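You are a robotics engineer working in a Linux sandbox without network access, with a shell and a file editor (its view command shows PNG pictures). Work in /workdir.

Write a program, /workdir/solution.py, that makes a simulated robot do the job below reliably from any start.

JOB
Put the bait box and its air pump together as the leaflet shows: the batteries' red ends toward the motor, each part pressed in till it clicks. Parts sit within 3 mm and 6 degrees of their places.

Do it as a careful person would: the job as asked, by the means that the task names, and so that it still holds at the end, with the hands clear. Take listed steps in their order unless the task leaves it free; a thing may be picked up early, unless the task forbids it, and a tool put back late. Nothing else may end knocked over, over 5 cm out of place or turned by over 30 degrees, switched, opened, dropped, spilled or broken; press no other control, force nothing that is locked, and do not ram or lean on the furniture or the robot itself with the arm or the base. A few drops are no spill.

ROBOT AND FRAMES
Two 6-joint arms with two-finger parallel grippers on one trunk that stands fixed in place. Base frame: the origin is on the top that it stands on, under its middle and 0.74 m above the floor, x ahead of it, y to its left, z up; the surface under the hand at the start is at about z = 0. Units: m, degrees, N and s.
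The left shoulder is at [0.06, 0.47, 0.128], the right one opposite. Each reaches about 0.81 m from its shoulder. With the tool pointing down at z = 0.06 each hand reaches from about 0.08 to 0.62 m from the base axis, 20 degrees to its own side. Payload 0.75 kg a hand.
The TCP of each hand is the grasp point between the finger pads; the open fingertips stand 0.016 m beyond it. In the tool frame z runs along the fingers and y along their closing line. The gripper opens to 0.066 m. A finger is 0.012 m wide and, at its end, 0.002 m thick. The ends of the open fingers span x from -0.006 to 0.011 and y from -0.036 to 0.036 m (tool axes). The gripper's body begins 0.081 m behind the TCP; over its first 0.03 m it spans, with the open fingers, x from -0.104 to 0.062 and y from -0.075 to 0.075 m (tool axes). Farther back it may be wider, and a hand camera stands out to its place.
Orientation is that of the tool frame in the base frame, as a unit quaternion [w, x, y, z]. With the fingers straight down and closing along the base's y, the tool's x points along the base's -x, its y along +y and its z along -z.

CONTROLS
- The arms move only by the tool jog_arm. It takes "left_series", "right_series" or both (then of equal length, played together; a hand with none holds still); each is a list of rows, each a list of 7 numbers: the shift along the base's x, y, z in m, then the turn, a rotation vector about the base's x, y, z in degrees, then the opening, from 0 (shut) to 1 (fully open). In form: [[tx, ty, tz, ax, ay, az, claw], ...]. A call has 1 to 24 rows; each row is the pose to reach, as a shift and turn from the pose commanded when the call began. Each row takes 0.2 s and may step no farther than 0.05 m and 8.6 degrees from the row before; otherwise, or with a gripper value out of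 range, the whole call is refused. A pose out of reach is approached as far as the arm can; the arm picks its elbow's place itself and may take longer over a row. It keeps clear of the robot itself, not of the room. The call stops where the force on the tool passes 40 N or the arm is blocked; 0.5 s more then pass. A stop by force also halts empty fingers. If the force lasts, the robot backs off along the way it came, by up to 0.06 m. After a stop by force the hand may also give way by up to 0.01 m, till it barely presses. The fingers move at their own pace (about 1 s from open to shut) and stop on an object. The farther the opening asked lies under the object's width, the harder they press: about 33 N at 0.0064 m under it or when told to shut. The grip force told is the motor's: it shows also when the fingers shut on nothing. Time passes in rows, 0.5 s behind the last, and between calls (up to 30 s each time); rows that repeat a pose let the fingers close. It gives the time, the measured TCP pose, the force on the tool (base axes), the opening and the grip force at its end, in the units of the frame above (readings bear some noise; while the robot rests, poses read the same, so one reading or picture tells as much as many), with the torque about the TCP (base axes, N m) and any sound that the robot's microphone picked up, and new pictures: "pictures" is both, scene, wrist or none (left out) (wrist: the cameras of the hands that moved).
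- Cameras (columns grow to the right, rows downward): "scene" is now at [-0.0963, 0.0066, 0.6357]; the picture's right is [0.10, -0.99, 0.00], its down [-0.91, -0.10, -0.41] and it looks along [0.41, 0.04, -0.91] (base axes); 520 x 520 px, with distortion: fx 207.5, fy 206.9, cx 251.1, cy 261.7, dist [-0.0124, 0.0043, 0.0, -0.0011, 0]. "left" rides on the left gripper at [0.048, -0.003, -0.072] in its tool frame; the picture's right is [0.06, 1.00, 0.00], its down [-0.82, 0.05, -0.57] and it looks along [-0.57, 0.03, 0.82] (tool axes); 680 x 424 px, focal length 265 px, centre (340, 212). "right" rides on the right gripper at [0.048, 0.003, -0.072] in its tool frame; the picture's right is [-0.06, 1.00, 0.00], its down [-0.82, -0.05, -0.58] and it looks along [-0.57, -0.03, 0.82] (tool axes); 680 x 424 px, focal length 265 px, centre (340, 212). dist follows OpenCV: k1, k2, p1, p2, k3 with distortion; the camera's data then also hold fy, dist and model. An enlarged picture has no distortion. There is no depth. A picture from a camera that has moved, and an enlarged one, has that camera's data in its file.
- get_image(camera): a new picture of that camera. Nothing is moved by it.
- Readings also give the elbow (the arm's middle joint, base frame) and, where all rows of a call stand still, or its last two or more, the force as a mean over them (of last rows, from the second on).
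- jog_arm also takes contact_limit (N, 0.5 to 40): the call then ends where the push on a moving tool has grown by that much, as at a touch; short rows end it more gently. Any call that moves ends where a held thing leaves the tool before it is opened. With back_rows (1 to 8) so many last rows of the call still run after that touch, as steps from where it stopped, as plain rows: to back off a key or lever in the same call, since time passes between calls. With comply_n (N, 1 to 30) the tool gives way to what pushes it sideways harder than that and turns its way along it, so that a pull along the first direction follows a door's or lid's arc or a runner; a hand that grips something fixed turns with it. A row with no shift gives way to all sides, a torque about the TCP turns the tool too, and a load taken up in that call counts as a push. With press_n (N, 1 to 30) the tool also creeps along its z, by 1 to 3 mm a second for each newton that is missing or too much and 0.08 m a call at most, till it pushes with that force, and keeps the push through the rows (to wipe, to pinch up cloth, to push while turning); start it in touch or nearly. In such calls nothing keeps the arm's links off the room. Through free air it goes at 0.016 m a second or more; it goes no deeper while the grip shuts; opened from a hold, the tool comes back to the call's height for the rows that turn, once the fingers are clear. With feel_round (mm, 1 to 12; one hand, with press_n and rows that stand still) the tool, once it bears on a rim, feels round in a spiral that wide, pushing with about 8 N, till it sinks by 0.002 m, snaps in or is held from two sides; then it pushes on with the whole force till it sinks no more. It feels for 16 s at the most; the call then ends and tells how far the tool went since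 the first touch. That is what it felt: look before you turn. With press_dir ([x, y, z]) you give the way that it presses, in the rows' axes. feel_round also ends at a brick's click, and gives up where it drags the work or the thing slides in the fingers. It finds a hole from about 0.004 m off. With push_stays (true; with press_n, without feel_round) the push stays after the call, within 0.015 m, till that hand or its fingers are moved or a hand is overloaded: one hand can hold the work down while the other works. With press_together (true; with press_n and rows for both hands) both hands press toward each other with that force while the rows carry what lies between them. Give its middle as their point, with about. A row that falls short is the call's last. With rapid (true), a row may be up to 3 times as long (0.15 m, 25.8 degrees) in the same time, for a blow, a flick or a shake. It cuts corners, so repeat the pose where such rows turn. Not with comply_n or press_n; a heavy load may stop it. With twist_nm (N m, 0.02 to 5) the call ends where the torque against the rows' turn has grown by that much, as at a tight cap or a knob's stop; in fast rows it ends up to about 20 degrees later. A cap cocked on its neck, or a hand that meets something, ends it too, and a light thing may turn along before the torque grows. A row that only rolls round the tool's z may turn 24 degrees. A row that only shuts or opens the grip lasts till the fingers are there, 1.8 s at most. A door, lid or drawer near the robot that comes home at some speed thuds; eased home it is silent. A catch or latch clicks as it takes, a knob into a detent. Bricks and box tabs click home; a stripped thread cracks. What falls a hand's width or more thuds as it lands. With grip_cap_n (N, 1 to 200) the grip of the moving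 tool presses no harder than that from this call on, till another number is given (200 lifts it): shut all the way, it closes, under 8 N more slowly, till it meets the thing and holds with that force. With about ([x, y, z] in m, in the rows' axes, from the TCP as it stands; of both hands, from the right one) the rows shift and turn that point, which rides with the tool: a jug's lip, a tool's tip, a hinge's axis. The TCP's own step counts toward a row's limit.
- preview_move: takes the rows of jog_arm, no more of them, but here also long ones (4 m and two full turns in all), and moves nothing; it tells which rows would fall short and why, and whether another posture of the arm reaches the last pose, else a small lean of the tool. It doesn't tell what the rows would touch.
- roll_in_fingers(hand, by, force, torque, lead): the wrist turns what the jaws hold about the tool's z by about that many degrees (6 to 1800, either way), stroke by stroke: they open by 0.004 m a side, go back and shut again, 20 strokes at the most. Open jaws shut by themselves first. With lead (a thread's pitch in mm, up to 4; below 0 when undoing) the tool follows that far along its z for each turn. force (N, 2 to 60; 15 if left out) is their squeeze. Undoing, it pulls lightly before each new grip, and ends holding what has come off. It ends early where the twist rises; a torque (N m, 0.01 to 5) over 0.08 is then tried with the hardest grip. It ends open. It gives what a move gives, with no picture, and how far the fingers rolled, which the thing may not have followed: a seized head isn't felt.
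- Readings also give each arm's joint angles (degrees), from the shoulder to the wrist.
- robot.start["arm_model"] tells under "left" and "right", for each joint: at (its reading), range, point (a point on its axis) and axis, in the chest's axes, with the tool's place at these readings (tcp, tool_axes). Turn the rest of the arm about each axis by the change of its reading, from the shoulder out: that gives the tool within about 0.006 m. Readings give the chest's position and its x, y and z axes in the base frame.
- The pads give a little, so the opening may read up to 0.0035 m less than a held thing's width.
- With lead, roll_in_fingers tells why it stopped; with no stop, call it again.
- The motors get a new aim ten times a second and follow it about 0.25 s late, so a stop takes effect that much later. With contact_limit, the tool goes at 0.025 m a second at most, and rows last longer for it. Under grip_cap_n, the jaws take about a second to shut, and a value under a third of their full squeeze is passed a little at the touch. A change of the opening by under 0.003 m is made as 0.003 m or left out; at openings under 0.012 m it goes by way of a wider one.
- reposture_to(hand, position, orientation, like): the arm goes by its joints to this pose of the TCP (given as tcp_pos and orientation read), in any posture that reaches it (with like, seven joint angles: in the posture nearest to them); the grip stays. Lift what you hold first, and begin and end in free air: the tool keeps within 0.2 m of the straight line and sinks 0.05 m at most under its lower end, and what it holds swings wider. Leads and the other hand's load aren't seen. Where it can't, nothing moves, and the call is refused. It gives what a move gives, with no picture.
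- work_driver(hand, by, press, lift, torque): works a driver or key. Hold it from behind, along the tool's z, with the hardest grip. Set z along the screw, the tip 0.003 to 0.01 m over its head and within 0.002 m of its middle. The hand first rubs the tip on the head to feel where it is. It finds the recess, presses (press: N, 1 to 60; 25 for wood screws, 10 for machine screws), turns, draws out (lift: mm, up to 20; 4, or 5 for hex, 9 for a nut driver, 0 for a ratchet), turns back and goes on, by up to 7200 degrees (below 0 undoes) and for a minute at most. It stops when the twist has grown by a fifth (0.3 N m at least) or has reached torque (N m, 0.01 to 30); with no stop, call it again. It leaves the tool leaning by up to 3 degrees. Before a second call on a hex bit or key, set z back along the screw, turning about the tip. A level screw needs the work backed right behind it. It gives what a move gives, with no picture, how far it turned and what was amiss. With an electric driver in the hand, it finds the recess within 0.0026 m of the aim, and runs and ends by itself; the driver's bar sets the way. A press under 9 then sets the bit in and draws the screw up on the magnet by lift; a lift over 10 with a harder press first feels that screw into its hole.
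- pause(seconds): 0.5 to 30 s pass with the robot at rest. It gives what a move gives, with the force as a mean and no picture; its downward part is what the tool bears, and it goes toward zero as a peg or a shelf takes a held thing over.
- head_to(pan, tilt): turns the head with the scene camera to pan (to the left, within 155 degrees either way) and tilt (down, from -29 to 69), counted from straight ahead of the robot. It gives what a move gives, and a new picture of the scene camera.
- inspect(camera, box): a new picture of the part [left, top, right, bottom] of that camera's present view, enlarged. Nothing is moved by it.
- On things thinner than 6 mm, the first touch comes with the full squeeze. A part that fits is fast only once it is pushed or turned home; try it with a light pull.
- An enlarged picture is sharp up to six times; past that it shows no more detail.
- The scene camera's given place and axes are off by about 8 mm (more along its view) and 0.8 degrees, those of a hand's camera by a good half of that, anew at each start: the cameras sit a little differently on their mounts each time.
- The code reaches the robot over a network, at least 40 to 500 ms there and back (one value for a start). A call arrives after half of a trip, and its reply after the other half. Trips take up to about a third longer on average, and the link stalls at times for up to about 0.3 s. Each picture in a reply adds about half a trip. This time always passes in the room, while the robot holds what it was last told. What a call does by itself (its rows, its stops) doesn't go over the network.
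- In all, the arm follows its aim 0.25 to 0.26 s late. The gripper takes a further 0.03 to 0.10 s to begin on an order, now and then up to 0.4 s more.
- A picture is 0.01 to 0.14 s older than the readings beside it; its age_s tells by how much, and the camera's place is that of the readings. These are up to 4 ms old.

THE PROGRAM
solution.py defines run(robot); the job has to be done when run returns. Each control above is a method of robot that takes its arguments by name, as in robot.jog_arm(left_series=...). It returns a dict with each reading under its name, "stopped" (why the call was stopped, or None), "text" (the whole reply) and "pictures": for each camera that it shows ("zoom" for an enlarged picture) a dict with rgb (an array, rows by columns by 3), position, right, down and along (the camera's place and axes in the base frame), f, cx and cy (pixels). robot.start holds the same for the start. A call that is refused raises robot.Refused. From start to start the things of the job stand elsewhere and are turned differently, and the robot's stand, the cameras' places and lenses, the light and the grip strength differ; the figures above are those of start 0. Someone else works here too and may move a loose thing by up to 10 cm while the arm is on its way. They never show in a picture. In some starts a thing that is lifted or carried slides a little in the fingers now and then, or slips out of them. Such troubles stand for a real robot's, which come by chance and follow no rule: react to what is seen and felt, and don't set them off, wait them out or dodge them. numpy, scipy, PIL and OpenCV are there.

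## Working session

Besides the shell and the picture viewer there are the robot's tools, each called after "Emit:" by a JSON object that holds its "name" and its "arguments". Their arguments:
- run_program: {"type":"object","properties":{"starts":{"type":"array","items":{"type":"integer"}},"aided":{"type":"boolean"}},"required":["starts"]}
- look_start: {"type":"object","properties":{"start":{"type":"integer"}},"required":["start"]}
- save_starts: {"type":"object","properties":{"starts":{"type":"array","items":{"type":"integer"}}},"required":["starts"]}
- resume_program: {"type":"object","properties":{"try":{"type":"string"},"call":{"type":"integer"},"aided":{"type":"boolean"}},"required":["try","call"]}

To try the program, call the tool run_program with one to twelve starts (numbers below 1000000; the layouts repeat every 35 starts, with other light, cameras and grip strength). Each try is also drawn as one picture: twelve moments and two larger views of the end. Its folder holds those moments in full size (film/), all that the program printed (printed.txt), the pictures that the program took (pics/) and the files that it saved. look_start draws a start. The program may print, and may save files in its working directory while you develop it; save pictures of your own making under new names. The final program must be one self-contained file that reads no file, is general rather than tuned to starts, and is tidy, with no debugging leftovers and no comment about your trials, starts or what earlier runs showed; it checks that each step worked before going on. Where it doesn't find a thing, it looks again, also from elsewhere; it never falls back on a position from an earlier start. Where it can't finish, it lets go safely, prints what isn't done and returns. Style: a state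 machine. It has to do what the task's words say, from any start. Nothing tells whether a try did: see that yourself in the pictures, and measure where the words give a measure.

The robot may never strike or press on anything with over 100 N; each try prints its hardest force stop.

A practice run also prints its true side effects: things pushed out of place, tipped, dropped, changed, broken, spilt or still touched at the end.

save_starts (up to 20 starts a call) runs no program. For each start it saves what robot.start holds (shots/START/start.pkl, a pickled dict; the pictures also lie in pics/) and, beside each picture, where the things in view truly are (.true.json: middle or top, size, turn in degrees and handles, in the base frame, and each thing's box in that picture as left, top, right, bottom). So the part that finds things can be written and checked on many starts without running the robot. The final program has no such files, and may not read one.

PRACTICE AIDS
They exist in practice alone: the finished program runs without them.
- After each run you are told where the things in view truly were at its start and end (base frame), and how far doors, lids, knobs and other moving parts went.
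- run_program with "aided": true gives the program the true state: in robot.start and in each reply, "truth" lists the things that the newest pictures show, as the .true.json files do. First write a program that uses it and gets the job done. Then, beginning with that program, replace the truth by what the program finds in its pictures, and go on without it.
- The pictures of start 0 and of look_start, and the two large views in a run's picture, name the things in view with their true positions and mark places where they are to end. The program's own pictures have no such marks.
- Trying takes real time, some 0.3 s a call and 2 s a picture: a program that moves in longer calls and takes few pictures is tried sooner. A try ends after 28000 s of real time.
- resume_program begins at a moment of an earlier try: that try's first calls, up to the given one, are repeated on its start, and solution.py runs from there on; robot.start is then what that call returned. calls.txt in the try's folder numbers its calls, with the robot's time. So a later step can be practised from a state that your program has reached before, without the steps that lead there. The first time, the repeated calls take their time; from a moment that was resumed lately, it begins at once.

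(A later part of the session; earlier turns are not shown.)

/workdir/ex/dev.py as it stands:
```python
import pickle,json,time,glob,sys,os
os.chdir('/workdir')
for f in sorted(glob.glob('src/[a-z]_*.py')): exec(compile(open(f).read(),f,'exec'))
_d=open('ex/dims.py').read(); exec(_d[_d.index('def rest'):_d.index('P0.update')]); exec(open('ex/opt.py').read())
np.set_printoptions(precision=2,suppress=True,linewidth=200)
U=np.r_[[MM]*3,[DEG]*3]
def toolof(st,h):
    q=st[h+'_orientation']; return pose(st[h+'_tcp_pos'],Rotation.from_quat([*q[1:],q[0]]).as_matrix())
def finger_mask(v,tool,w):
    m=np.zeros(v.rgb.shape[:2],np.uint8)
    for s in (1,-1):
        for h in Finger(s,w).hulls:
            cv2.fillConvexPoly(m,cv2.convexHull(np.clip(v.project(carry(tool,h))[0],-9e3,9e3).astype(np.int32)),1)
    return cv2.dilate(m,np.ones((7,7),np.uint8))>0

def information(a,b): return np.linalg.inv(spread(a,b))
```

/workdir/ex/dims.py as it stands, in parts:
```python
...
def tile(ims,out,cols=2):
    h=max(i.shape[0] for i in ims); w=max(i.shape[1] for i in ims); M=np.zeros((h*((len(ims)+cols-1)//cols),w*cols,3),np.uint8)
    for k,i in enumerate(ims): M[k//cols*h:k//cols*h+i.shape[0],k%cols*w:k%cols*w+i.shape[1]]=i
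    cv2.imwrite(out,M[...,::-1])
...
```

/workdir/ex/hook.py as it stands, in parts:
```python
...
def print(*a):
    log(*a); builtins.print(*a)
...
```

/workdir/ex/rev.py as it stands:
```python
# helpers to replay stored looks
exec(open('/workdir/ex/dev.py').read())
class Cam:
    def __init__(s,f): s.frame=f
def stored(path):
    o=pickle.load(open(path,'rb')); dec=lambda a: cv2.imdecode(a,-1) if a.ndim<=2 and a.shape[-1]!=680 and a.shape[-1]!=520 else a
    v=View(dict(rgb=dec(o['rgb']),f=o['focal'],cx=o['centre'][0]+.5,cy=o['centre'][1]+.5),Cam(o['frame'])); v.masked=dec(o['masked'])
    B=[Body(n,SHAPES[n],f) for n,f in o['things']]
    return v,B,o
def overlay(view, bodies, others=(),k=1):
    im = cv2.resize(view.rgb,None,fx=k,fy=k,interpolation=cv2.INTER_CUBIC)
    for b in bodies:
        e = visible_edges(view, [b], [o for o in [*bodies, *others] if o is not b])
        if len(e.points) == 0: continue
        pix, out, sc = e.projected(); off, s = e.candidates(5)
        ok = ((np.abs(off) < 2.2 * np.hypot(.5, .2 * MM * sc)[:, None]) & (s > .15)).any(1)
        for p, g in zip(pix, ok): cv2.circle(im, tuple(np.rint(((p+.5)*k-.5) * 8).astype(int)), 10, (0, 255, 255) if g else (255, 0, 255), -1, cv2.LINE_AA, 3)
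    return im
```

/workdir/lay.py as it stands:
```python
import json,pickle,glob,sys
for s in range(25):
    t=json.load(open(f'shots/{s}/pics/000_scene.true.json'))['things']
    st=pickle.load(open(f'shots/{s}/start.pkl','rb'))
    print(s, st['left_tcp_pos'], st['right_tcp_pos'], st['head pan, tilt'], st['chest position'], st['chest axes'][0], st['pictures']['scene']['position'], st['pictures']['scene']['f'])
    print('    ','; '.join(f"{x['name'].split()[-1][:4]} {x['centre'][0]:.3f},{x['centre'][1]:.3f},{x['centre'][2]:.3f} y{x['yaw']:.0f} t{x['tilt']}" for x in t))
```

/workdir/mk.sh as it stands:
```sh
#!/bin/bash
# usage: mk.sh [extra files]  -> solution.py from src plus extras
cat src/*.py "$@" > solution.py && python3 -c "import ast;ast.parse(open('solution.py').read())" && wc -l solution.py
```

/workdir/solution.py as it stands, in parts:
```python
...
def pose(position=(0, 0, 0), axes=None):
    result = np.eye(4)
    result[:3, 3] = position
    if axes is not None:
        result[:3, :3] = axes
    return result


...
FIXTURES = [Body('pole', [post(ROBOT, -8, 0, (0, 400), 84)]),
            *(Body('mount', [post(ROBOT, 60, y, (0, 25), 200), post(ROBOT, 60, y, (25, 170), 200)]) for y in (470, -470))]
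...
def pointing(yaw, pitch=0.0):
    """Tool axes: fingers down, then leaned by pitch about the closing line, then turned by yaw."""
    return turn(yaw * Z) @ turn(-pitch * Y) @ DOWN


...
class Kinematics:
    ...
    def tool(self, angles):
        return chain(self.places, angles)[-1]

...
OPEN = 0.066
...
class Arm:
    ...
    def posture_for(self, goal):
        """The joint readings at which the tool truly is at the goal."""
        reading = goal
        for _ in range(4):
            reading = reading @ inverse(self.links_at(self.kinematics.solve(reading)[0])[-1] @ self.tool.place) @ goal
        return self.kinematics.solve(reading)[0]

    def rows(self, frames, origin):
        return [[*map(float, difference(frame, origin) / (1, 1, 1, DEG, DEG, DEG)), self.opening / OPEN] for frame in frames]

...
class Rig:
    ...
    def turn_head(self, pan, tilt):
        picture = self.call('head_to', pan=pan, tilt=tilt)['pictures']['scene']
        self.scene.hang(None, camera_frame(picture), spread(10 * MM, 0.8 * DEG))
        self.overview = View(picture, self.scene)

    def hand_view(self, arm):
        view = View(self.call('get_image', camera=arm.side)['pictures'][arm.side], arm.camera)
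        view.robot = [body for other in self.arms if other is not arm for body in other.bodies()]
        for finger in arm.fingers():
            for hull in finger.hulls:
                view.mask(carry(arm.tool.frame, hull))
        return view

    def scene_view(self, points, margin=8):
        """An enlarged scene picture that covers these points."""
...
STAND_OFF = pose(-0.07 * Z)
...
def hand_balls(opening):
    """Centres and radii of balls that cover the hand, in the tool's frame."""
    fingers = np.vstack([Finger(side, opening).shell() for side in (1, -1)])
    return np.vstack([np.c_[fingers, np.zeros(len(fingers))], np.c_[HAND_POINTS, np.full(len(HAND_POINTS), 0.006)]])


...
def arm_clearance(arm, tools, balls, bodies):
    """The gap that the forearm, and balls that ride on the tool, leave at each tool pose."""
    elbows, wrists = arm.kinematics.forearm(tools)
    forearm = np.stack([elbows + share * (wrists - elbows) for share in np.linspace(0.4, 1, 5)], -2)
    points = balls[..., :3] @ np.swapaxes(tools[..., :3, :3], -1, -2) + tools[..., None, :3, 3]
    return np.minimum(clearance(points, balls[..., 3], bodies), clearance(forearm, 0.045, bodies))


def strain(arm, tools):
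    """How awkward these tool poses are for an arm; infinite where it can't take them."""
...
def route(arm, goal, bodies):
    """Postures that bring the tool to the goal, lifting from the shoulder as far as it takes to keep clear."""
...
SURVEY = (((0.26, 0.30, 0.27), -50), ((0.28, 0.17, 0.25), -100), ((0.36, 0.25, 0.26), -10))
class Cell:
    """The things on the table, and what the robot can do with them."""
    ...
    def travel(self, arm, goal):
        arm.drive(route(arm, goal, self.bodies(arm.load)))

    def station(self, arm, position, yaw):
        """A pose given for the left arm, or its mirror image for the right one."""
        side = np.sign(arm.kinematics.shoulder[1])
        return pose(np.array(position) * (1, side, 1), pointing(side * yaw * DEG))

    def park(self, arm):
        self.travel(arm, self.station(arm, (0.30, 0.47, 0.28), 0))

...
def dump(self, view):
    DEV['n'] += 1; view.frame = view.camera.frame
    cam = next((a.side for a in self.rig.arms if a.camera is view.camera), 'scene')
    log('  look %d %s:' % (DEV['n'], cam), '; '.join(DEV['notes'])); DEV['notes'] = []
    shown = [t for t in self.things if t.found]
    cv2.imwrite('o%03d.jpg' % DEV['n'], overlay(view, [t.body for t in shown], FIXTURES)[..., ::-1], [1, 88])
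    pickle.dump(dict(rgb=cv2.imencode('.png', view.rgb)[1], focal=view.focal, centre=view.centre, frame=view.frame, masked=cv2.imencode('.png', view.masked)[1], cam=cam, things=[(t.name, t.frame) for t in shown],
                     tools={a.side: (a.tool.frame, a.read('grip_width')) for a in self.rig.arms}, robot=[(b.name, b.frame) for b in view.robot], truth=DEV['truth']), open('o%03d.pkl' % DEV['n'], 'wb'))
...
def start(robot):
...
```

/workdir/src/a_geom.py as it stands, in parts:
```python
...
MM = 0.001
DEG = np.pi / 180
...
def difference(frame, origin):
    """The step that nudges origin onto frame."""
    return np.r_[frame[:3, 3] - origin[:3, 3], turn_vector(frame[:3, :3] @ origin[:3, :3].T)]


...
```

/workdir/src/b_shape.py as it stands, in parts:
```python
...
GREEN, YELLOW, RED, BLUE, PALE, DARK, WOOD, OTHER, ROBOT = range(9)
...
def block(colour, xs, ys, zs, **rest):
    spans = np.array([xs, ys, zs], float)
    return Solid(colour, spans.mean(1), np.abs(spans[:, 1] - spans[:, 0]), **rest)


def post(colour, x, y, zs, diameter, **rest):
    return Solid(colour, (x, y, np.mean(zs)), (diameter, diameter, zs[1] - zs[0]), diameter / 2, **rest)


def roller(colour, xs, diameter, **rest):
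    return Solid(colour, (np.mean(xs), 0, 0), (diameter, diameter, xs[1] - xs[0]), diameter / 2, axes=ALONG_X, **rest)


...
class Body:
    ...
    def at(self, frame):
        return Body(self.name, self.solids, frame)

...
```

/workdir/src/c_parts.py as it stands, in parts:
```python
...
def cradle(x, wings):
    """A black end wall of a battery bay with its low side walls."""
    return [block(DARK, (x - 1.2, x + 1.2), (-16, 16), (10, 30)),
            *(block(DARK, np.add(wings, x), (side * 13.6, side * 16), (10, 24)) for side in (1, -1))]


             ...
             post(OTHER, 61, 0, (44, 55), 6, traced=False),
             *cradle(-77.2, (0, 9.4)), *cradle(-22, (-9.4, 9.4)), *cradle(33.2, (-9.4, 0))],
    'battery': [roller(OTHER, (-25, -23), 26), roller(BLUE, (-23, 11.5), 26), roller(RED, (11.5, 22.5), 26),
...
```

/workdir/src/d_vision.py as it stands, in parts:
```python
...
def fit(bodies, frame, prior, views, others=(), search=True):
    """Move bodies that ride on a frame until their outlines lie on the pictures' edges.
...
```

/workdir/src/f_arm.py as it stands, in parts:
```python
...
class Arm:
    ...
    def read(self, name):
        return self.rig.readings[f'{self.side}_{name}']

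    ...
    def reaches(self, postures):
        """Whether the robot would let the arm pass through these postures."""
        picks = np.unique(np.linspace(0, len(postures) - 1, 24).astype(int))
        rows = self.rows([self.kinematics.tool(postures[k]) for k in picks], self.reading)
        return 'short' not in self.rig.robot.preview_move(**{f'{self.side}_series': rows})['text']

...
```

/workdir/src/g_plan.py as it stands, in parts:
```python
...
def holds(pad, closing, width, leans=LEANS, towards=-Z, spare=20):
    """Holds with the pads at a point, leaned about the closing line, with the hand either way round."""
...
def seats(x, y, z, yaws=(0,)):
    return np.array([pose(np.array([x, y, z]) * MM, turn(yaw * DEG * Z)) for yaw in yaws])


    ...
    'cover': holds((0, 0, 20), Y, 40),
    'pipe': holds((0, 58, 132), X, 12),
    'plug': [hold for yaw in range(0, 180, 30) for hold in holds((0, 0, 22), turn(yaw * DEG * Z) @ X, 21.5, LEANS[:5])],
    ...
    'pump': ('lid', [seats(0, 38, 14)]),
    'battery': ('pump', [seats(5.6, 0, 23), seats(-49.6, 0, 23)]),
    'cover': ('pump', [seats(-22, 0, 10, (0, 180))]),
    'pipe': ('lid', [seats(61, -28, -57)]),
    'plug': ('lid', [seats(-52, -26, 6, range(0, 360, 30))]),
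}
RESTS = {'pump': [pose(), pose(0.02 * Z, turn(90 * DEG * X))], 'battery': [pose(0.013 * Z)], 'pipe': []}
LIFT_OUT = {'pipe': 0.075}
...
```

View /workdir/v/a.png

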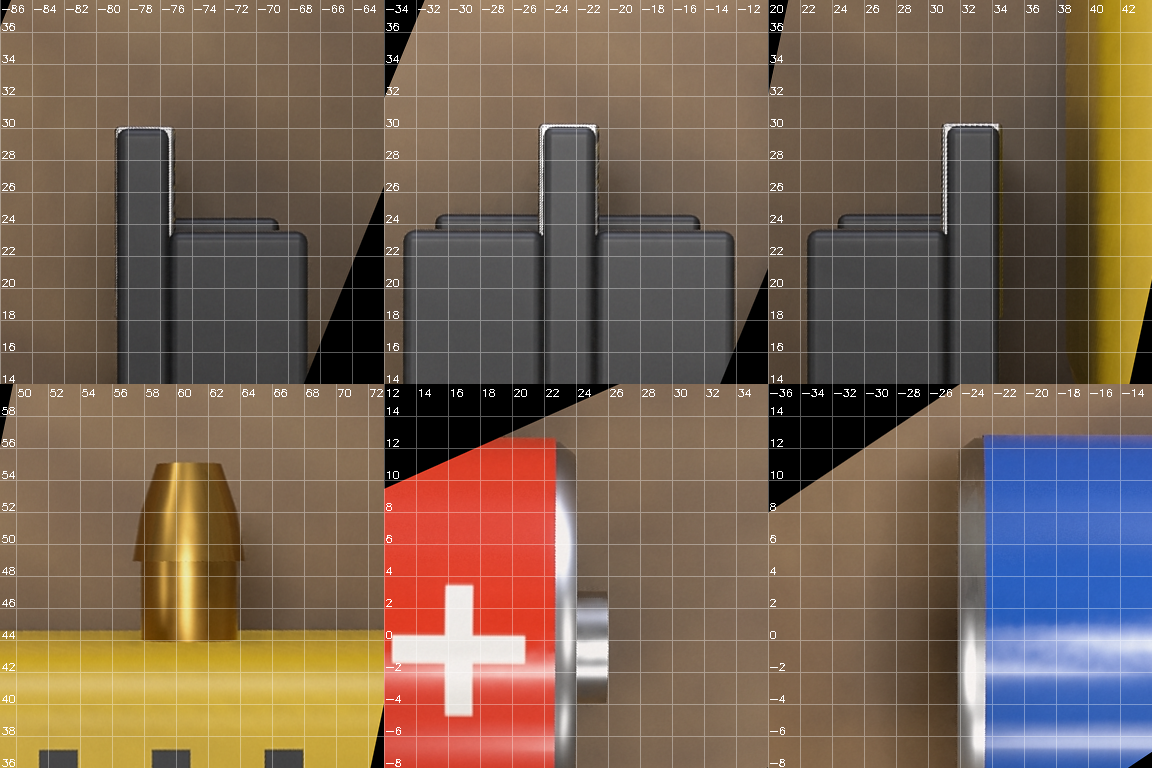

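View /workdir/v/b.png

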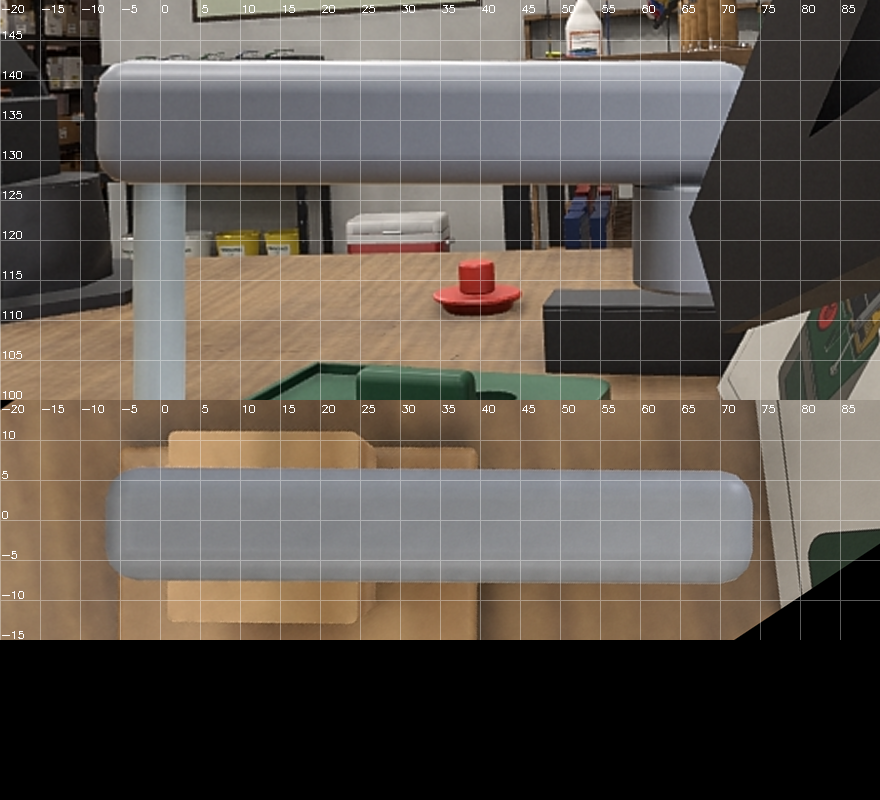

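```bash
cd /workdir && python3 - <<'EOF'
p='src/c_parts.py'; s=open(p).read()
s=s.replace("(x - 1.2, x + 1.2)","(x - 1.5, x + 1.5)")
s=s.replace("*cradle(-77.2, (0, 9.4)), *cradle(-22, (-9.4, 9.4)), *cradle(33.2, (-9.4, 0))]","*cradle(-77, (0, 9.5)), *cradle(-22, (-9.5, 9.5)), *cradle(33, (-9.5, 0))]")
a=s.index("    'battery': ["); b=s.index("    'cover'")
s=s[:a]+"""    'battery': [roller(OTHER, (-25, -23.4), 25), roller(BLUE, (-23.4, 10.6), 26), roller(RED, (10.6, 21.7), 26),
                roller(OTHER, (21.7, 23), 25), roller(OTHER, (23, 25), 7, traced=False)],
"""+s[b:]
a=s.index("    'pipe': ["); b=s.index("    'stand'")
s=s[:a]+"""    'pipe': [block(PALE, (-7, 7), (-7, 73), (126, 140), bevel=3), post(PALE, 0, 0, (50, 126), 6),
             post(PALE, 0, 66, (112, 126), 14), post(DARK, 0, 0, (0, 25), 16, traced=False)],
"""+s[b:]
open(p,'w').write(s)
p='src/g_plan.py'; s=open(p).read()
s=s.replace("seats(5.6, 0, 23), seats(-49.6, 0, 23)","seats(5.5, 0, 23), seats(-49.5, 0, 23)").replace("seats(61, -28, -57)","seats(61, -28, -54)").replace("holds((0, 58, 132), X, 12)","holds((0, 58, 132), X, 14)")
open(p,'w').write(s)
p='src/f_arm.py'; s=open(p).read()
s=s.replace("return 'short' not in self.rig.robot.preview_move(**{f'{self.side}_series': rows})['text']","return 'fall short' not in self.rig.robot.preview_move(**{f'{self.side}_series': rows})['text']")
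open(p,'w').write(s)
EOF
cat > ex/t13.py <<'EOF'
exec(open('/workdir/ex/rev.py').read())
R='runs/014_start10/'
ims=[]
for tag,k in (('d0',0),('d1',1)):
    view,B,_=stored(R+tag+'.pkl'); b=[x for x in B if x.name=='battery'][k]
    r=fit([b],b.frame,information(2*MM,2*DEG),[view]); print(r.share,difference(r.frame,b.frame)/U)
    ims.append(overlay(view,[b.at(r.frame)]))
for tag in ('p1','p2','p4','p5'):
    view,B,_=stored(R+tag+'.pkl'); b=[x for x in B if x.name=='pipe'][0]
    r=fit([b],b.frame,information(3*MM,2*DEG),[view],[x for x in B if x.name=='stand']); print(r.share,difference(r.frame,b.frame)/U)
    ims.append(overlay(view,[b.at(r.frame)]))
tile(ims,'v/a.png',2)
EOF
python3 ex/t13.py; python3 lay.py | grep -v '^  ' | cut -c1-110
```

```text
0.9554140127388535 [-0.06 -0.54  0.78  0.42 -0.05 -0.12]
0.9647058823529413 [-0.37  0.41  1.11 -0.21 -0.53  0.15]
0.5311004784688997 [ 1.12 -2.35  2.49  2.25  0.8   0.74]
1.0 [ 0.51  0.23  0.7  -0.12  0.01  0.36]
0.7540106951871658 [ 0.25 -0.83  1.69 -0.34  0.16  0.78]
0.12080536912751677 [0.45 1.   1.11 0.26 0.73 0.32]
0 [0.3949, 0.4696, 0.2032] [0.2918, -0.4403, 0.3692] [6.0, 65.7] [0.0, -0.0002, 0.128] [1.0, 0.0004, 0.0] [-0.
1 [0.2879, 0.0113, 0.2402] [0.2761, -0.3147, 0.3572] [1.9, 68.7] [-0.0, 0.0001, 0.128] [1.0, 0.0, 0.0] [-0.100
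2 [0.287, 0.0294, 0.2403] [0.3092, -0.2816, 0.2956] [13.2, 64.5] [-0.0002, -0.0, 0.1281] [1.0, 0.0004, 0.0] [-
3 [0.3499, 0.0435, 0.2399] [0.305, -0.1774, 0.2861] [10.2, 61.3] [0.0, 0.0001, 0.128] [1.0, 0.0, 0.0] [-0.0909
4 [0.3465, 0.0655, 0.2406] [0.3557, -0.3454, 0.2425] [5.1, 62.9] [-0.0001, -0.0, 0.1279] [1.0, 0.0, 0.0] [-0.0
5 [0.29, 0.0048, 0.2403] [0.325, -0.2624, 0.2639] [2.1, 61.0] [-0.0, -0.0001, 0.1279] [1.0, 0.0, 0.0] [-0.0895
6 [0.3398, 0.0933, 0.2406] [0.2811, -0.2143, 0.3007] [9.5, 51.3] [0.0002, 0.0, 0.1281] [1.0, 0.0, 0.0] [-0.078
7 [0.2867, 0.0283, 0.2405] [0.3511, -0.2244, 0.242] [7.0, 55.6] [0.0, -0.0, 0.128] [1.0, 0.0, 0.0] [-0.0832  0
8 [0.3968, 0.4706, 0.3018] [0.3452, -0.4056, 0.3082] [1.5, 58.1] [-0.0, -0.0, 0.128] [1.0, 0.0004, 0.0] [-0.08
9 [0.287, 0.0262, 0.2405] [0.3032, -0.2882, 0.2984] [1.4, 53.1] [0.0, -0.0, 0.1281] [1.0, 0.0004, 0.0] [-0.079
10 [0.2878, 0.0161, 0.2397] [0.2847, -0.3066, 0.3568] [-0.8, 57.8] [-0.0001, -0.0001, 0.128] [1.0, 0.0, 0.0] [
11 [0.395, 0.471, 0.2031] [0.312, -0.2791, 0.3272] [2.7, 61.2] [0.0001, -0.0, 0.1279] [1.0, 0.0004, 0.0] [-0.0
12 [0.2882, 0.0134, 0.243] [0.2604, -0.3278, 0.3561] [9.8, 55.7] [-0.0, 0.0001, 0.128] [1.0, 0.0004, 0.0] [-0.
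13 [0.3424, 0.0824, 0.2401] [0.3321, -0.2513, 0.2428] [1.3, 62.7] [-0.0001, -0.0, 0.1281] [1.0, 0.0, 0.0] [-0.
14 [0.3463, 0.0648, 0.2406] [0.39, -0.2874, 0.2423] [3.8, 57.8] [-0.0002, 0.0001, 0.1281] [1.0, 0.0004, 0.0] [
15 [0.3965, 0.471, 0.2769] [0.3408, -0.3547, 0.2814] [4.1, 58.6] [-0.0001, 0.0001, 0.1281] [1.0, 0.0004, 0.0] 
16 [0.3969, 0.4709, 0.3037] [0.3738, -0.4472, 0.3091] [-8.1, 59.0] [0.0001, -0.0001, 0.128] [1.0, 0.0004, 0.0]
17 [0.3956, 0.4714, 0.2034] [0.2579, -0.329, 0.3697] [5.6, 68.3] [0.0001, -0.0, 0.1281] [1.0, 0.0, 0.0] [-0.09
18 [0.3476, 0.0572, 0.2399] [0.3632, -0.2836, 0.2423] [-3.3, 57.4] [-0.0001, -0.0001, 0.1279] [1.0, 0.0004, 0.
19 [0.3948, 0.4698, 0.2032] [0.3021, -0.3563, 0.3544] [5.0, 64.1] [0.0001, -0.0001, 0.128] [1.0, 0.0004, 0.0] 
20 [0.3006, 0.4701, 0.3247] [0.2781, -0.3913, 0.3369] [-1.1, 67.2] [0.0002, 0.0001, 0.1279] [1.0, 0.0004, 0.0]
21 [0.2882, 0.0074, 0.2385] [0.3146, -0.3205, 0.3369] [1.4, 56.2] [-0.0001, -0.0001, 0.1281] [1.0, 0.0, 0.0] [
22 [0.3468, 0.0657, 0.2403] [0.3502, -0.2269, 0.2419] [6.5, 63.4] [0.0001, 0.0001, 0.128] [1.0, 0.0, 0.0] [-0.
23 [0.397, 0.471, 0.2962] [0.3498, -0.487, 0.3023] [-2.1, 63.7] [0.0001, -0.0001, 0.1282] [1.0, 0.0004, 0.0] [
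24 [0.3391, 0.0966, 0.2409] [0.3047, -0.1773, 0.242] [8.9, 59.8] [0.0001, 0.0001, 0.128] [1.0, 0.0004, 0.0] [-
```

View /workdir/v/a.png

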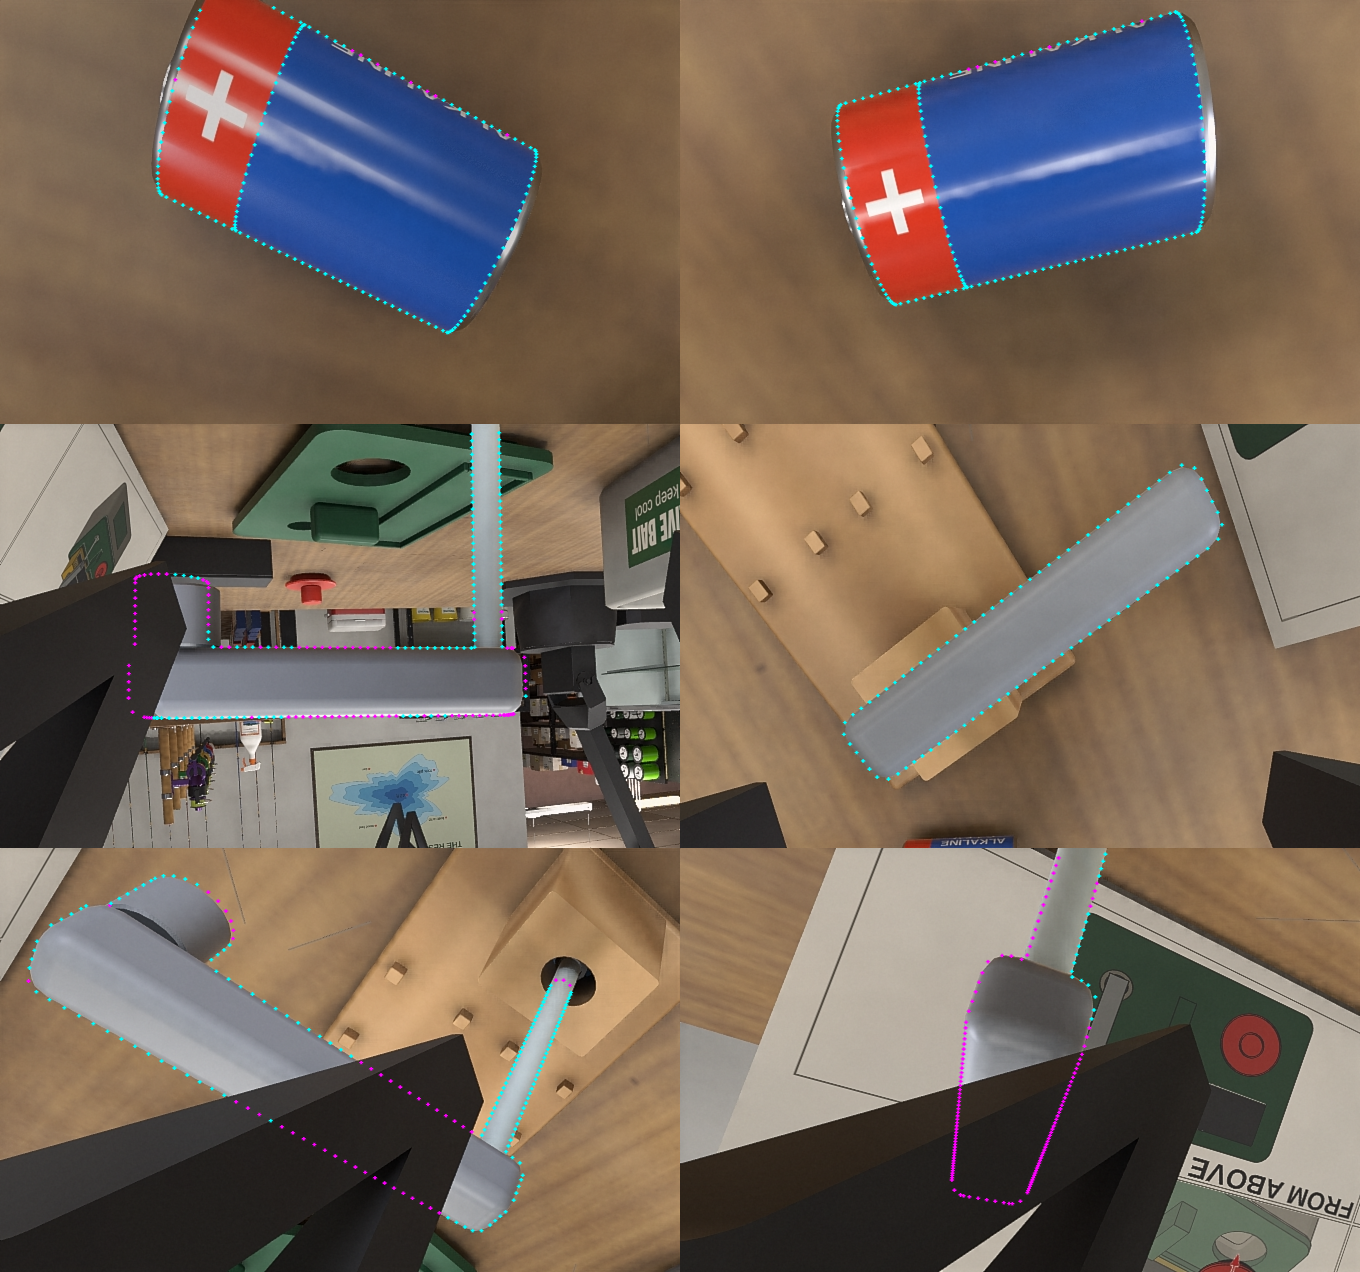

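```bash
cd /workdir && cat > ex/e11.py <<'EOF'

TILES = (((0.04, 0.64), (-0.24, 0.24)), ((0.04, 0.64), (0.12, 0.56)), ((0.04, 0.64), (-0.50, -0.08)))
def run(robot):
    cell = Cell(robot); rig = cell.rig; tape = []
    def pack(reply):
        r = dict(reply); r['pictures'] = {k: {**p, 'rgb': cv2.imencode('.png', p['rgb'])[1]} for k, p in r['pictures'].items()}; return r
    orig = rig.call
    def call(control, **a):
        reply = orig(control, **a)
        if control != 'jog_arm': tape.append((control, pack(reply)))
        return reply
    rig.call = call
    for arm in rig.arms: cell.park(arm)
    rig.turn_head(0, 58)
    for xs, ys in TILES: rig.scene_view(np.array([(x, y, 0) for x in xs for y in ys]), margin=0)
    for arm in rig.arms:
        for position, yaw in SURVEY:
            cell.travel(arm, cell.station(arm, position, yaw)); rig.hand_view(arm)
        cell.park(arm)
    pickle.dump((pack(robot.start), tape), open('tape.pkl', 'wb'))
    rnd = np.random.default_rng(int(abs(robot.start['right_tcp_pos'][0]) * 1e4)); arm = rig.arms[1]; out = []
    while len(out) < 60:
        F = pose((rnd.uniform(0.03, 0.3), rnd.uniform(-0.4, 0.0), rnd.uniform(0.01, 0.08)), pointing(rnd.uniform(-np.pi, np.pi), rnd.uniform(-60, 60) * DEG))
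        if not np.isfinite(strain(arm, F[None])[0]) or arm_clearance(arm, F[None], hand_balls(OPEN), [])[0] < 0 or not np.isfinite(strain(arm, (F @ STAND_OFF)[None])[0]): continue
        postures = route(arm, F @ STAND_OFF, FIXTURES) + [arm.posture_for(F)]
        picks = np.unique(np.linspace(0, len(postures) - 1, 24).astype(int))
        try: text = robot.preview_move(right_series=arm.rows([arm.kinematics.tool(postures[k]) for k in picks], arm.reading))['text']
        except robot.Refused as e: text = 'REFUSED %s' % e
        out.append((F, len(picks), text, [postures[k] for k in picks]))
    pickle.dump(out, open('probe.pkl', 'wb'))
EOF
./mk.sh ex/e11.py; sed -i '1a import pickle' solution.py
```

```text
1186 solution.py
```

Emit:
{"name": "run_program", "arguments": {"starts": [0,1,2,3,4,5,6,7,8,9,10,11], "aided": true}}

```text
start 0: the program ran to its end; ended at 39 s after 80 calls; force stops 0; side effects: none; picture: runs/015_start0/film.png
truly, at the start (base frame, m): bait box middle [0.191, 0.009, 0.043], turned -178.0 degrees; bait box lid middle [0.264, 0.24, 0.019], turned -22.0 degrees; air pump middle [0.132, -0.223, 0.02], turned 55.0 degrees; battery middle [0.365, 0.028, 0.013], turned 72.0 degrees; battery middle [0.313, -0.291, 0.013], turned 130.0 degrees; battery cover middle [0.503, 0.295, 0.017], turned -48.0 degrees; air pipe middle [0.464, -0.286, 0.077], turned -91.0 degrees; hatch plug middle [0.448, -0.051, 0.015], turned 121.0 degrees; parts stand middle [0.43, -0.235, 0.025], turned -91.0 degrees
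truly, at the end (base frame, m): bait box middle [0.191, 0.009, 0.043], turned -178.0 degrees; bait box lid middle [0.264, 0.24, 0.019], turned -22.0 degrees; air pump middle [0.132, -0.223, 0.02], turned 55.0 degrees; battery middle [0.365, 0.028, 0.013], turned 72.0 degrees; battery middle [0.313, -0.291, 0.013], turned 130.0 degrees; battery cover middle [0.503, 0.295, 0.017], turned -48.0 degrees; air pipe middle [0.464, -0.286, 0.077], turned -91.0 degrees; hatch plug middle [0.448, -0.051, 0.015], turned 121.0 degrees; parts stand middle [0.43, -0.235, 0.025], turned -91.0 degrees

start 1: the program ran to its end; ended at 39 s after 80 calls; force stops 0; side effects: none; picture: runs/015_start1/film.png
truly, at the start (base frame, m): bait box middle [0.268, 0.05, 0.043], turned 169.0 degrees; bait box lid middle [0.135, 0.281, 0.019], turned 13.0 degrees; air pump middle [0.106, -0.173, 0.02], turned 136.0 degrees; battery middle [0.266, -0.082, 0.013], turned -34.0 degrees; battery middle [0.336, -0.116, 0.013], turned -77.0 degrees; battery cover middle [0.354, 0.352, 0.017], turned 32.0 degrees; air pipe middle [0.316, -0.303, 0.077], turned -75.0 degrees; hatch plug middle [0.093, -0.019, 0.015], turned 103.0 degrees; bait box leaflet middle [0.532, 0.021, 0.133], turned -88.0 degrees; parts stand middle [0.269, -0.263, 0.025], turned -75.0 degrees
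truly, at the end (base frame, m): bait box middle [0.268, 0.05, 0.043], turned 169.0 degrees; bait box lid middle [0.135, 0.281, 0.019], turned 13.0 degrees; air pump middle [0.106, -0.173, 0.02], turned 136.0 degrees; battery middle [0.266, -0.082, 0.013], turned -34.0 degrees; battery middle [0.336, -0.116, 0.013], turned -77.0 degrees; battery cover middle [0.354, 0.352, 0.017], turned 32.0 degrees; air pipe middle [0.316, -0.303, 0.077], turned -75.0 degrees; hatch plug middle [0.093, -0.019, 0.015], turned 103.0 degrees; parts stand middle [0.269, -0.263, 0.025], turned -75.0 degrees

start 2: the program ran to its end; ended at 46 s after 80 calls; force stops 0; side effects: none; picture: runs/015_start2/film.png
truly, at the start (base frame, m): bait box middle [0.255, 0.043, 0.043], turned -123.0 degrees; bait box lid middle [0.276, 0.313, 0.019], turned 39.0 degrees; air pump middle [0.189, -0.204, 0.02], turned -88.0 degrees; battery middle [0.462, -0.261, 0.013], turned -22.0 degrees; battery middle [0.42, -0.035, 0.013], turned 109.0 degrees; battery cover middle [0.479, 0.332, 0.017], turned 2.0 degrees; air pipe middle [0.361, -0.23, 0.077], turned -92.0 degrees; hatch plug middle [0.467, 0.22, 0.015], turned -70.0 degrees; parts stand middle [0.328, -0.178, 0.025], turned -92.0 degrees; bait box leaflet middle [0.645, 0.032, 0.133], turned -88.0 degrees
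truly, at the end (base frame, m): bait box middle [0.255, 0.043, 0.043], turned -123.0 degrees; bait box lid middle [0.276, 0.313, 0.019], turned 39.0 degrees; air pump middle [0.189, -0.204, 0.02], turned -88.0 degrees; battery middle [0.462, -0.261, 0.013], turned -22.0 degrees; battery middle [0.42, -0.035, 0.013], turned 109.0 degrees; battery cover middle [0.479, 0.332, 0.017], turned 2.0 degrees; air pipe middle [0.361, -0.23, 0.077], turned -92.0 degrees; hatch plug middle [0.467, 0.22, 0.015], turned -70.0 degrees; parts stand middle [0.328, -0.178, 0.025], turned -92.0 degrees

start 3: the program ran to its end; ended at 48 s after 80 calls; force stops 0; side effects: none; picture: runs/015_start3/film.png
truly, at the start (base frame, m): bait box middle [0.171, 0.145, 0.043], turned 15.0 degrees; bait box lid middle [0.316, 0.411, 0.019], turned 131.0 degrees; air pump middle [0.144, -0.232, 0.02], turned -109.0 degrees; battery middle [0.156, -0.02, 0.013], turned 73.0 degrees; battery middle [0.374, -0.072, 0.013], turned 9.0 degrees; battery cover middle [0.364, 0.202, 0.017], turned -25.0 degrees; air pipe middle [0.364, -0.225, 0.077], turned -71.0 degrees; hatch plug middle [0.282, -0.007, 0.015], turned 77.0 degrees; bait box leaflet middle [0.554, 0.0, 0.133], turned -91.0 degrees; parts stand middle [0.314, -0.189, 0.025], turned -71.0 degrees
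truly, at the end (base frame, m): bait box middle [0.171, 0.145, 0.043], turned 15.0 degrees; bait box lid middle [0.316, 0.411, 0.019], turned 131.0 degrees; air pump middle [0.144, -0.232, 0.02], turned -109.0 degrees; battery middle [0.156, -0.02, 0.013], turned 73.0 degrees; battery middle [0.374, -0.072, 0.013], turned 9.0 degrees; battery cover middle [0.364, 0.202, 0.017], turned -25.0 degrees; air pipe middle [0.364, -0.225, 0.077], turned -71.0 degrees; hatch plug middle [0.282, -0.007, 0.015], turned 77.0 degrees; parts stand middle [0.314, -0.189, 0.025], turned -71.0 degrees

start 4: the program ran to its end; ended at 61 s after 80 calls; force stops 0; side effects: none; picture: runs/015_start4/film.png
truly, at the start (base frame, m): bait box middle [0.32, 0.063, 0.043], turned 24.0 degrees; bait box lid middle [0.245, 0.298, 0.019], turned -97.0 degrees; air pump middle [0.218, -0.19, 0.02], turned -35.0 degrees; battery middle [0.226, -0.341, 0.013], turned 131.0 degrees; battery middle [0.372, -0.099, 0.013], turned -106.0 degrees; battery cover middle [0.464, 0.266, 0.017], turned -169.0 degrees; air pipe middle [0.435, -0.303, 0.077], turned -93.0 degrees; hatch plug middle [0.598, 0.268, 0.015], turned -170.0 degrees; parts stand middle [0.403, -0.251, 0.025], turned -93.0 degrees; bait box leaflet middle [0.579, -0.015, 0.133], turned -90.0 degrees
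truly, at the end (base frame, m): bait box middle [0.32, 0.063, 0.043], turned 24.0 degrees; bait box lid middle [0.245, 0.298, 0.019], turned -97.0 degrees; air pump middle [0.218, -0.19, 0.02], turned -35.0 degrees; battery middle [0.226, -0.341, 0.013], turned 131.0 degrees; battery middle [0.372, -0.099, 0.013], turned -106.0 degrees; battery cover middle [0.464, 0.266, 0.017], turned -169.0 degrees; air pipe middle [0.435, -0.303, 0.077], turned -93.0 degrees; hatch plug middle [0.598, 0.268, 0.015], turned -170.0 degrees; parts stand middle [0.403, -0.251, 0.025], turned -93.0 degrees

start 5: the program ran to its end; ended at 43 s after 80 calls; force stops 0; side effects: none; picture: runs/015_start5/film.png
truly, at the start (base frame, m): bait box middle [0.305, -0.041, 0.043], turned -4.0 degrees; bait box lid middle [0.137, 0.2, 0.019], turned -108.0 degrees; air pump middle [0.082, -0.161, 0.02], turned 29.0 degrees; battery middle [0.23, -0.219, 0.013], turned 111.0 degrees; battery middle [0.467, -0.093, 0.013], turned -175.0 degrees; battery cover middle [0.575, 0.292, 0.017], turned 36.0 degrees; air pipe middle [0.406, -0.307, 0.077], turned -107.0 degrees; hatch plug middle [0.34, 0.162, 0.015], turned -15.0 degrees; parts stand middle [0.386, -0.249, 0.025], turned -107.0 degrees; bait box leaflet middle [0.633, -0.066, 0.133], turned -94.0 degrees
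truly, at the end (base frame, m): bait box middle [0.305, -0.041, 0.043], turned -4.0 degrees; bait box lid middle [0.137, 0.2, 0.019], turned -108.0 degrees; air pump middle [0.082, -0.161, 0.02], turned 29.0 degrees; battery middle [0.23, -0.219, 0.013], turned 111.0 degrees; battery middle [0.467, -0.093, 0.013], turned -175.0 degrees; battery cover middle [0.575, 0.292, 0.017], turned 36.0 degrees; air pipe middle [0.406, -0.307, 0.077], turned -107.0 degrees; hatch plug middle [0.34, 0.162, 0.015], turned -15.0 degrees; parts stand middle [0.386, -0.249, 0.025], turned -107.0 degrees

start 6: the program ran to its end; ended at 41 s after 80 calls; force stops 0; side effects: none; picture: runs/015_start6/film.png
truly, at the start (base frame, m): bait box middle [0.337, 0.016, 0.043], turned 85.0 degrees; bait box lid middle [0.221, 0.273, 0.019], turned 147.0 degrees; air pump middle [0.239, -0.216, 0.02], turned -170.0 degrees; battery middle [0.152, -0.109, 0.013], turned -89.0 degrees; battery middle [0.499, 0.144, 0.013], turned -4.0 degrees; battery cover middle [0.442, 0.437, 0.017], turned 144.0 degrees; air pipe middle [0.466, -0.261, 0.077], turned -69.0 degrees; hatch plug middle [0.419, 0.248, 0.015], turned 85.0 degrees; parts stand middle [0.414, -0.227, 0.025], turned -69.0 degrees; bait box leaflet middle [0.649, 0.04, 0.133], turned -90.0 degrees
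truly, at the end (base frame, m): bait box middle [0.337, 0.016, 0.043], turned 85.0 degrees; bait box lid middle [0.221, 0.273, 0.019], turned 147.0 degrees; air pump middle [0.239, -0.216, 0.02], turned -170.0 degrees; battery middle [0.152, -0.109, 0.013], turned -89.0 degrees; battery middle [0.499, 0.144, 0.013], turned -4.0 degrees; battery cover middle [0.442, 0.437, 0.017], turned 144.0 degrees; air pipe middle [0.466, -0.261, 0.077], turned -69.0 degrees; hatch plug middle [0.419, 0.248, 0.015], turned 85.0 degrees; parts stand middle [0.414, -0.227, 0.025], turned -69.0 degrees

start 7: the program ran to its end; ended at 65 s after 80 calls; force stops 0; side effects: none; picture: runs/015_start7/film.png
truly, at the start (base frame, m): bait box middle [0.293, -0.008, 0.043], turned -88.0 degrees; bait box lid middle [0.278, 0.303, 0.019], turned 94.0 degrees; air pump middle [0.172, -0.208, 0.02], turned 23.0 degrees; battery middle [0.164, -0.015, 0.013], turned -55.0 degrees; battery middle [0.466, 0.051, 0.013], turned 44.0 degrees; battery cover middle [0.459, 0.198, 0.017], turned -175.0 degrees; air pipe middle [0.407, -0.238, 0.077], turned -62.0 degrees; hatch plug middle [0.492, -0.029, 0.015], turned 76.0 degrees; parts stand middle [0.353, -0.211, 0.025], turned -62.0 degrees; bait box leaflet middle [0.65, 0.039, 0.133], turned -92.0 degrees
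truly, at the end (base frame, m): bait box middle [0.293, -0.008, 0.043], turned -88.0 degrees; bait box lid middle [0.278, 0.303, 0.019], turned 94.0 degrees; air pump middle [0.172, -0.208, 0.02], turned 23.0 degrees; battery middle [0.164, -0.015, 0.013], turned -55.0 degrees; battery middle [0.466, 0.051, 0.013], turned 44.0 degrees; battery cover middle [0.459, 0.198, 0.017], turned -175.0 degrees; air pipe middle [0.407, -0.238, 0.077], turned -62.0 degrees; hatch plug middle [0.492, -0.029, 0.015], turned 76.0 degrees; parts stand middle [0.353, -0.211, 0.025], turned -62.0 degrees

start 8: the program ran to its end; ended at 33 s after 80 calls; force stops 0; side effects: none; picture: runs/015_start8/film.png
truly, at the start (base frame, m): bait box middle [0.217, -0.062, 0.043], turned 144.0 degrees; bait box lid middle [0.207, 0.217, 0.019], turned -23.0 degrees; air pump middle [0.211, -0.273, 0.02], turned 171.0 degrees; battery middle [0.498, -0.137, 0.013], turned -27.0 degrees; battery middle [0.439, -0.065, 0.013], turned -156.0 degrees; battery cover middle [0.521, 0.218, 0.017], turned 175.0 degrees; air pipe middle [0.444, -0.351, 0.077], turned -96.0 degrees; hatch plug middle [0.461, 0.09, 0.015], turned -83.0 degrees; parts stand middle [0.414, -0.297, 0.025], turned -96.0 degrees
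truly, at the end (base frame, m): bait box middle [0.217, -0.062, 0.043], turned 144.0 degrees; bait box lid middle [0.207, 0.217, 0.019], turned -23.0 degrees; air pump middle [0.211, -0.273, 0.02], turned 171.0 degrees; battery middle [0.498, -0.137, 0.013], turned -27.0 degrees; battery middle [0.439, -0.065, 0.013], turned -156.0 degrees; battery cover middle [0.521, 0.218, 0.017], turned 175.0 degrees; air pipe middle [0.444, -0.351, 0.077], turned -96.0 degrees; hatch plug middle [0.461, 0.09, 0.015], turned -83.0 degrees; parts stand middle [0.414, -0.297, 0.025], turned -96.0 degrees

start 9: the program ran to its end; ended at 66 s after 80 calls; force stops 0; side effects: none; picture: runs/015_start9/film.png
truly, at the start (base frame, m): bait box middle [0.214, 0.046, 0.043], turned 163.0 degrees; bait box lid middle [0.569, 0.378, 0.019], turned 8.0 degrees; air pump middle [0.219, -0.122, 0.02], turned -162.0 degrees; battery middle [0.285, -0.405, 0.013], turned 4.0 degrees; battery middle [0.455, -0.084, 0.013], turned -51.0 degrees; battery cover middle [0.43, 0.052, 0.017], turned 77.0 degrees; air pipe middle [0.415, -0.288, 0.077], turned -108.0 degrees; hatch plug middle [0.324, 0.187, 0.015], turned 175.0 degrees; parts stand middle [0.396, -0.229, 0.025], turned -108.0 degrees; bait box leaflet middle [0.649, 0.04, 0.133], turned -90.0 degrees
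truly, at the end (base frame, m): bait box middle [0.214, 0.046, 0.043], turned 163.0 degrees; bait box lid middle [0.569, 0.378, 0.019], turned 8.0 degrees; air pump middle [0.219, -0.122, 0.02], turned -162.0 degrees; battery middle [0.285, -0.405, 0.013], turned 4.0 degrees; battery middle [0.455, -0.084, 0.013], turned -51.0 degrees; battery cover middle [0.43, 0.052, 0.017], turned 77.0 degrees; air pipe middle [0.415, -0.288, 0.077], turned -108.0 degrees; hatch plug middle [0.324, 0.187, 0.015], turned 175.0 degrees; parts stand middle [0.396, -0.229, 0.025], turned -108.0 degrees

start 10: the program ran to its end; ended at 80 s after 80 calls; force stops 0; side effects: none; picture: runs/015_start10/film.png
truly, at the start (base frame, m): bait box middle [0.175, -0.002, 0.043], turned -86.0 degrees; bait box lid middle [0.396, 0.105, 0.019], turned 78.0 degrees; air pump middle [0.123, -0.225, 0.02], turned 54.0 degrees; battery middle [0.373, -0.325, 0.013], turned -98.0 degrees; battery middle [0.404, -0.242, 0.013], turned 159.0 degrees; battery cover middle [0.513, 0.267, 0.017], turned 175.0 degrees; air pipe middle [0.468, -0.168, 0.077], turned -80.0 degrees; hatch plug middle [0.401, 0.404, 0.015], turned 164.0 degrees; parts stand middle [0.424, -0.125, 0.025], turned -80.0 degrees; bait box leaflet middle [0.636, 0.003, 0.133], turned -87.0 degrees
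truly, at the end (base frame, m): bait box middle [0.175, -0.002, 0.043], turned -86.0 degrees; bait box lid middle [0.396, 0.105, 0.019], turned 78.0 degrees; air pump middle [0.123, -0.225, 0.02], turned 54.0 degrees; battery middle [0.373, -0.325, 0.013], turned -98.0 degrees; battery middle [0.404, -0.242, 0.013], turned 159.0 degrees; battery cover middle [0.513, 0.267, 0.017], turned 175.0 degrees; air pipe middle [0.468, -0.168, 0.077], turned -80.0 degrees; hatch plug middle [0.401, 0.404, 0.015], turned 164.0 degrees; parts stand middle [0.424, -0.125, 0.025], turned -80.0 degrees

start 11: the program ran to its end; ended at 62 s after 80 calls; force stops 0; side effects: none; picture: runs/015_start11/film.png
truly, at the start (base frame, m): bait box middle [0.203, 0.109, 0.043], turned -18.0 degrees; bait box lid middle [0.477, 0.46, 0.019], turned 153.0 degrees; air pump middle [0.174, -0.336, 0.02], turned 142.0 degrees; battery middle [0.134, -0.063, 0.013], turned -78.0 degrees; battery middle [0.315, -0.082, 0.013], turned -157.0 degrees; battery cover middle [0.421, 0.174, 0.017], turned 41.0 degrees; air pipe middle [0.393, -0.296, 0.077], turned -112.0 degrees; hatch plug middle [0.357, 0.286, 0.015], turned -121.0 degrees; parts stand middle [0.38, -0.236, 0.025], turned -112.0 degrees
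truly, at the end (base frame, m): bait box middle [0.203, 0.109, 0.043], turned -18.0 degrees; bait box lid middle [0.477, 0.46, 0.019], turned 153.0 degrees; air pump middle [0.174, -0.336, 0.02], turned 142.0 degrees; battery middle [0.134, -0.063, 0.013], turned -78.0 degrees; battery middle [0.315, -0.082, 0.013], turned -157.0 degrees; battery cover middle [0.421, 0.174, 0.017], turned 41.0 degrees; air pipe middle [0.393, -0.296, 0.077], turned -112.0 degrees; hatch plug middle [0.357, 0.286, 0.015], turned -121.0 degrees; parts stand middle [0.38, -0.236, 0.025], turned -112.0 degrees
```

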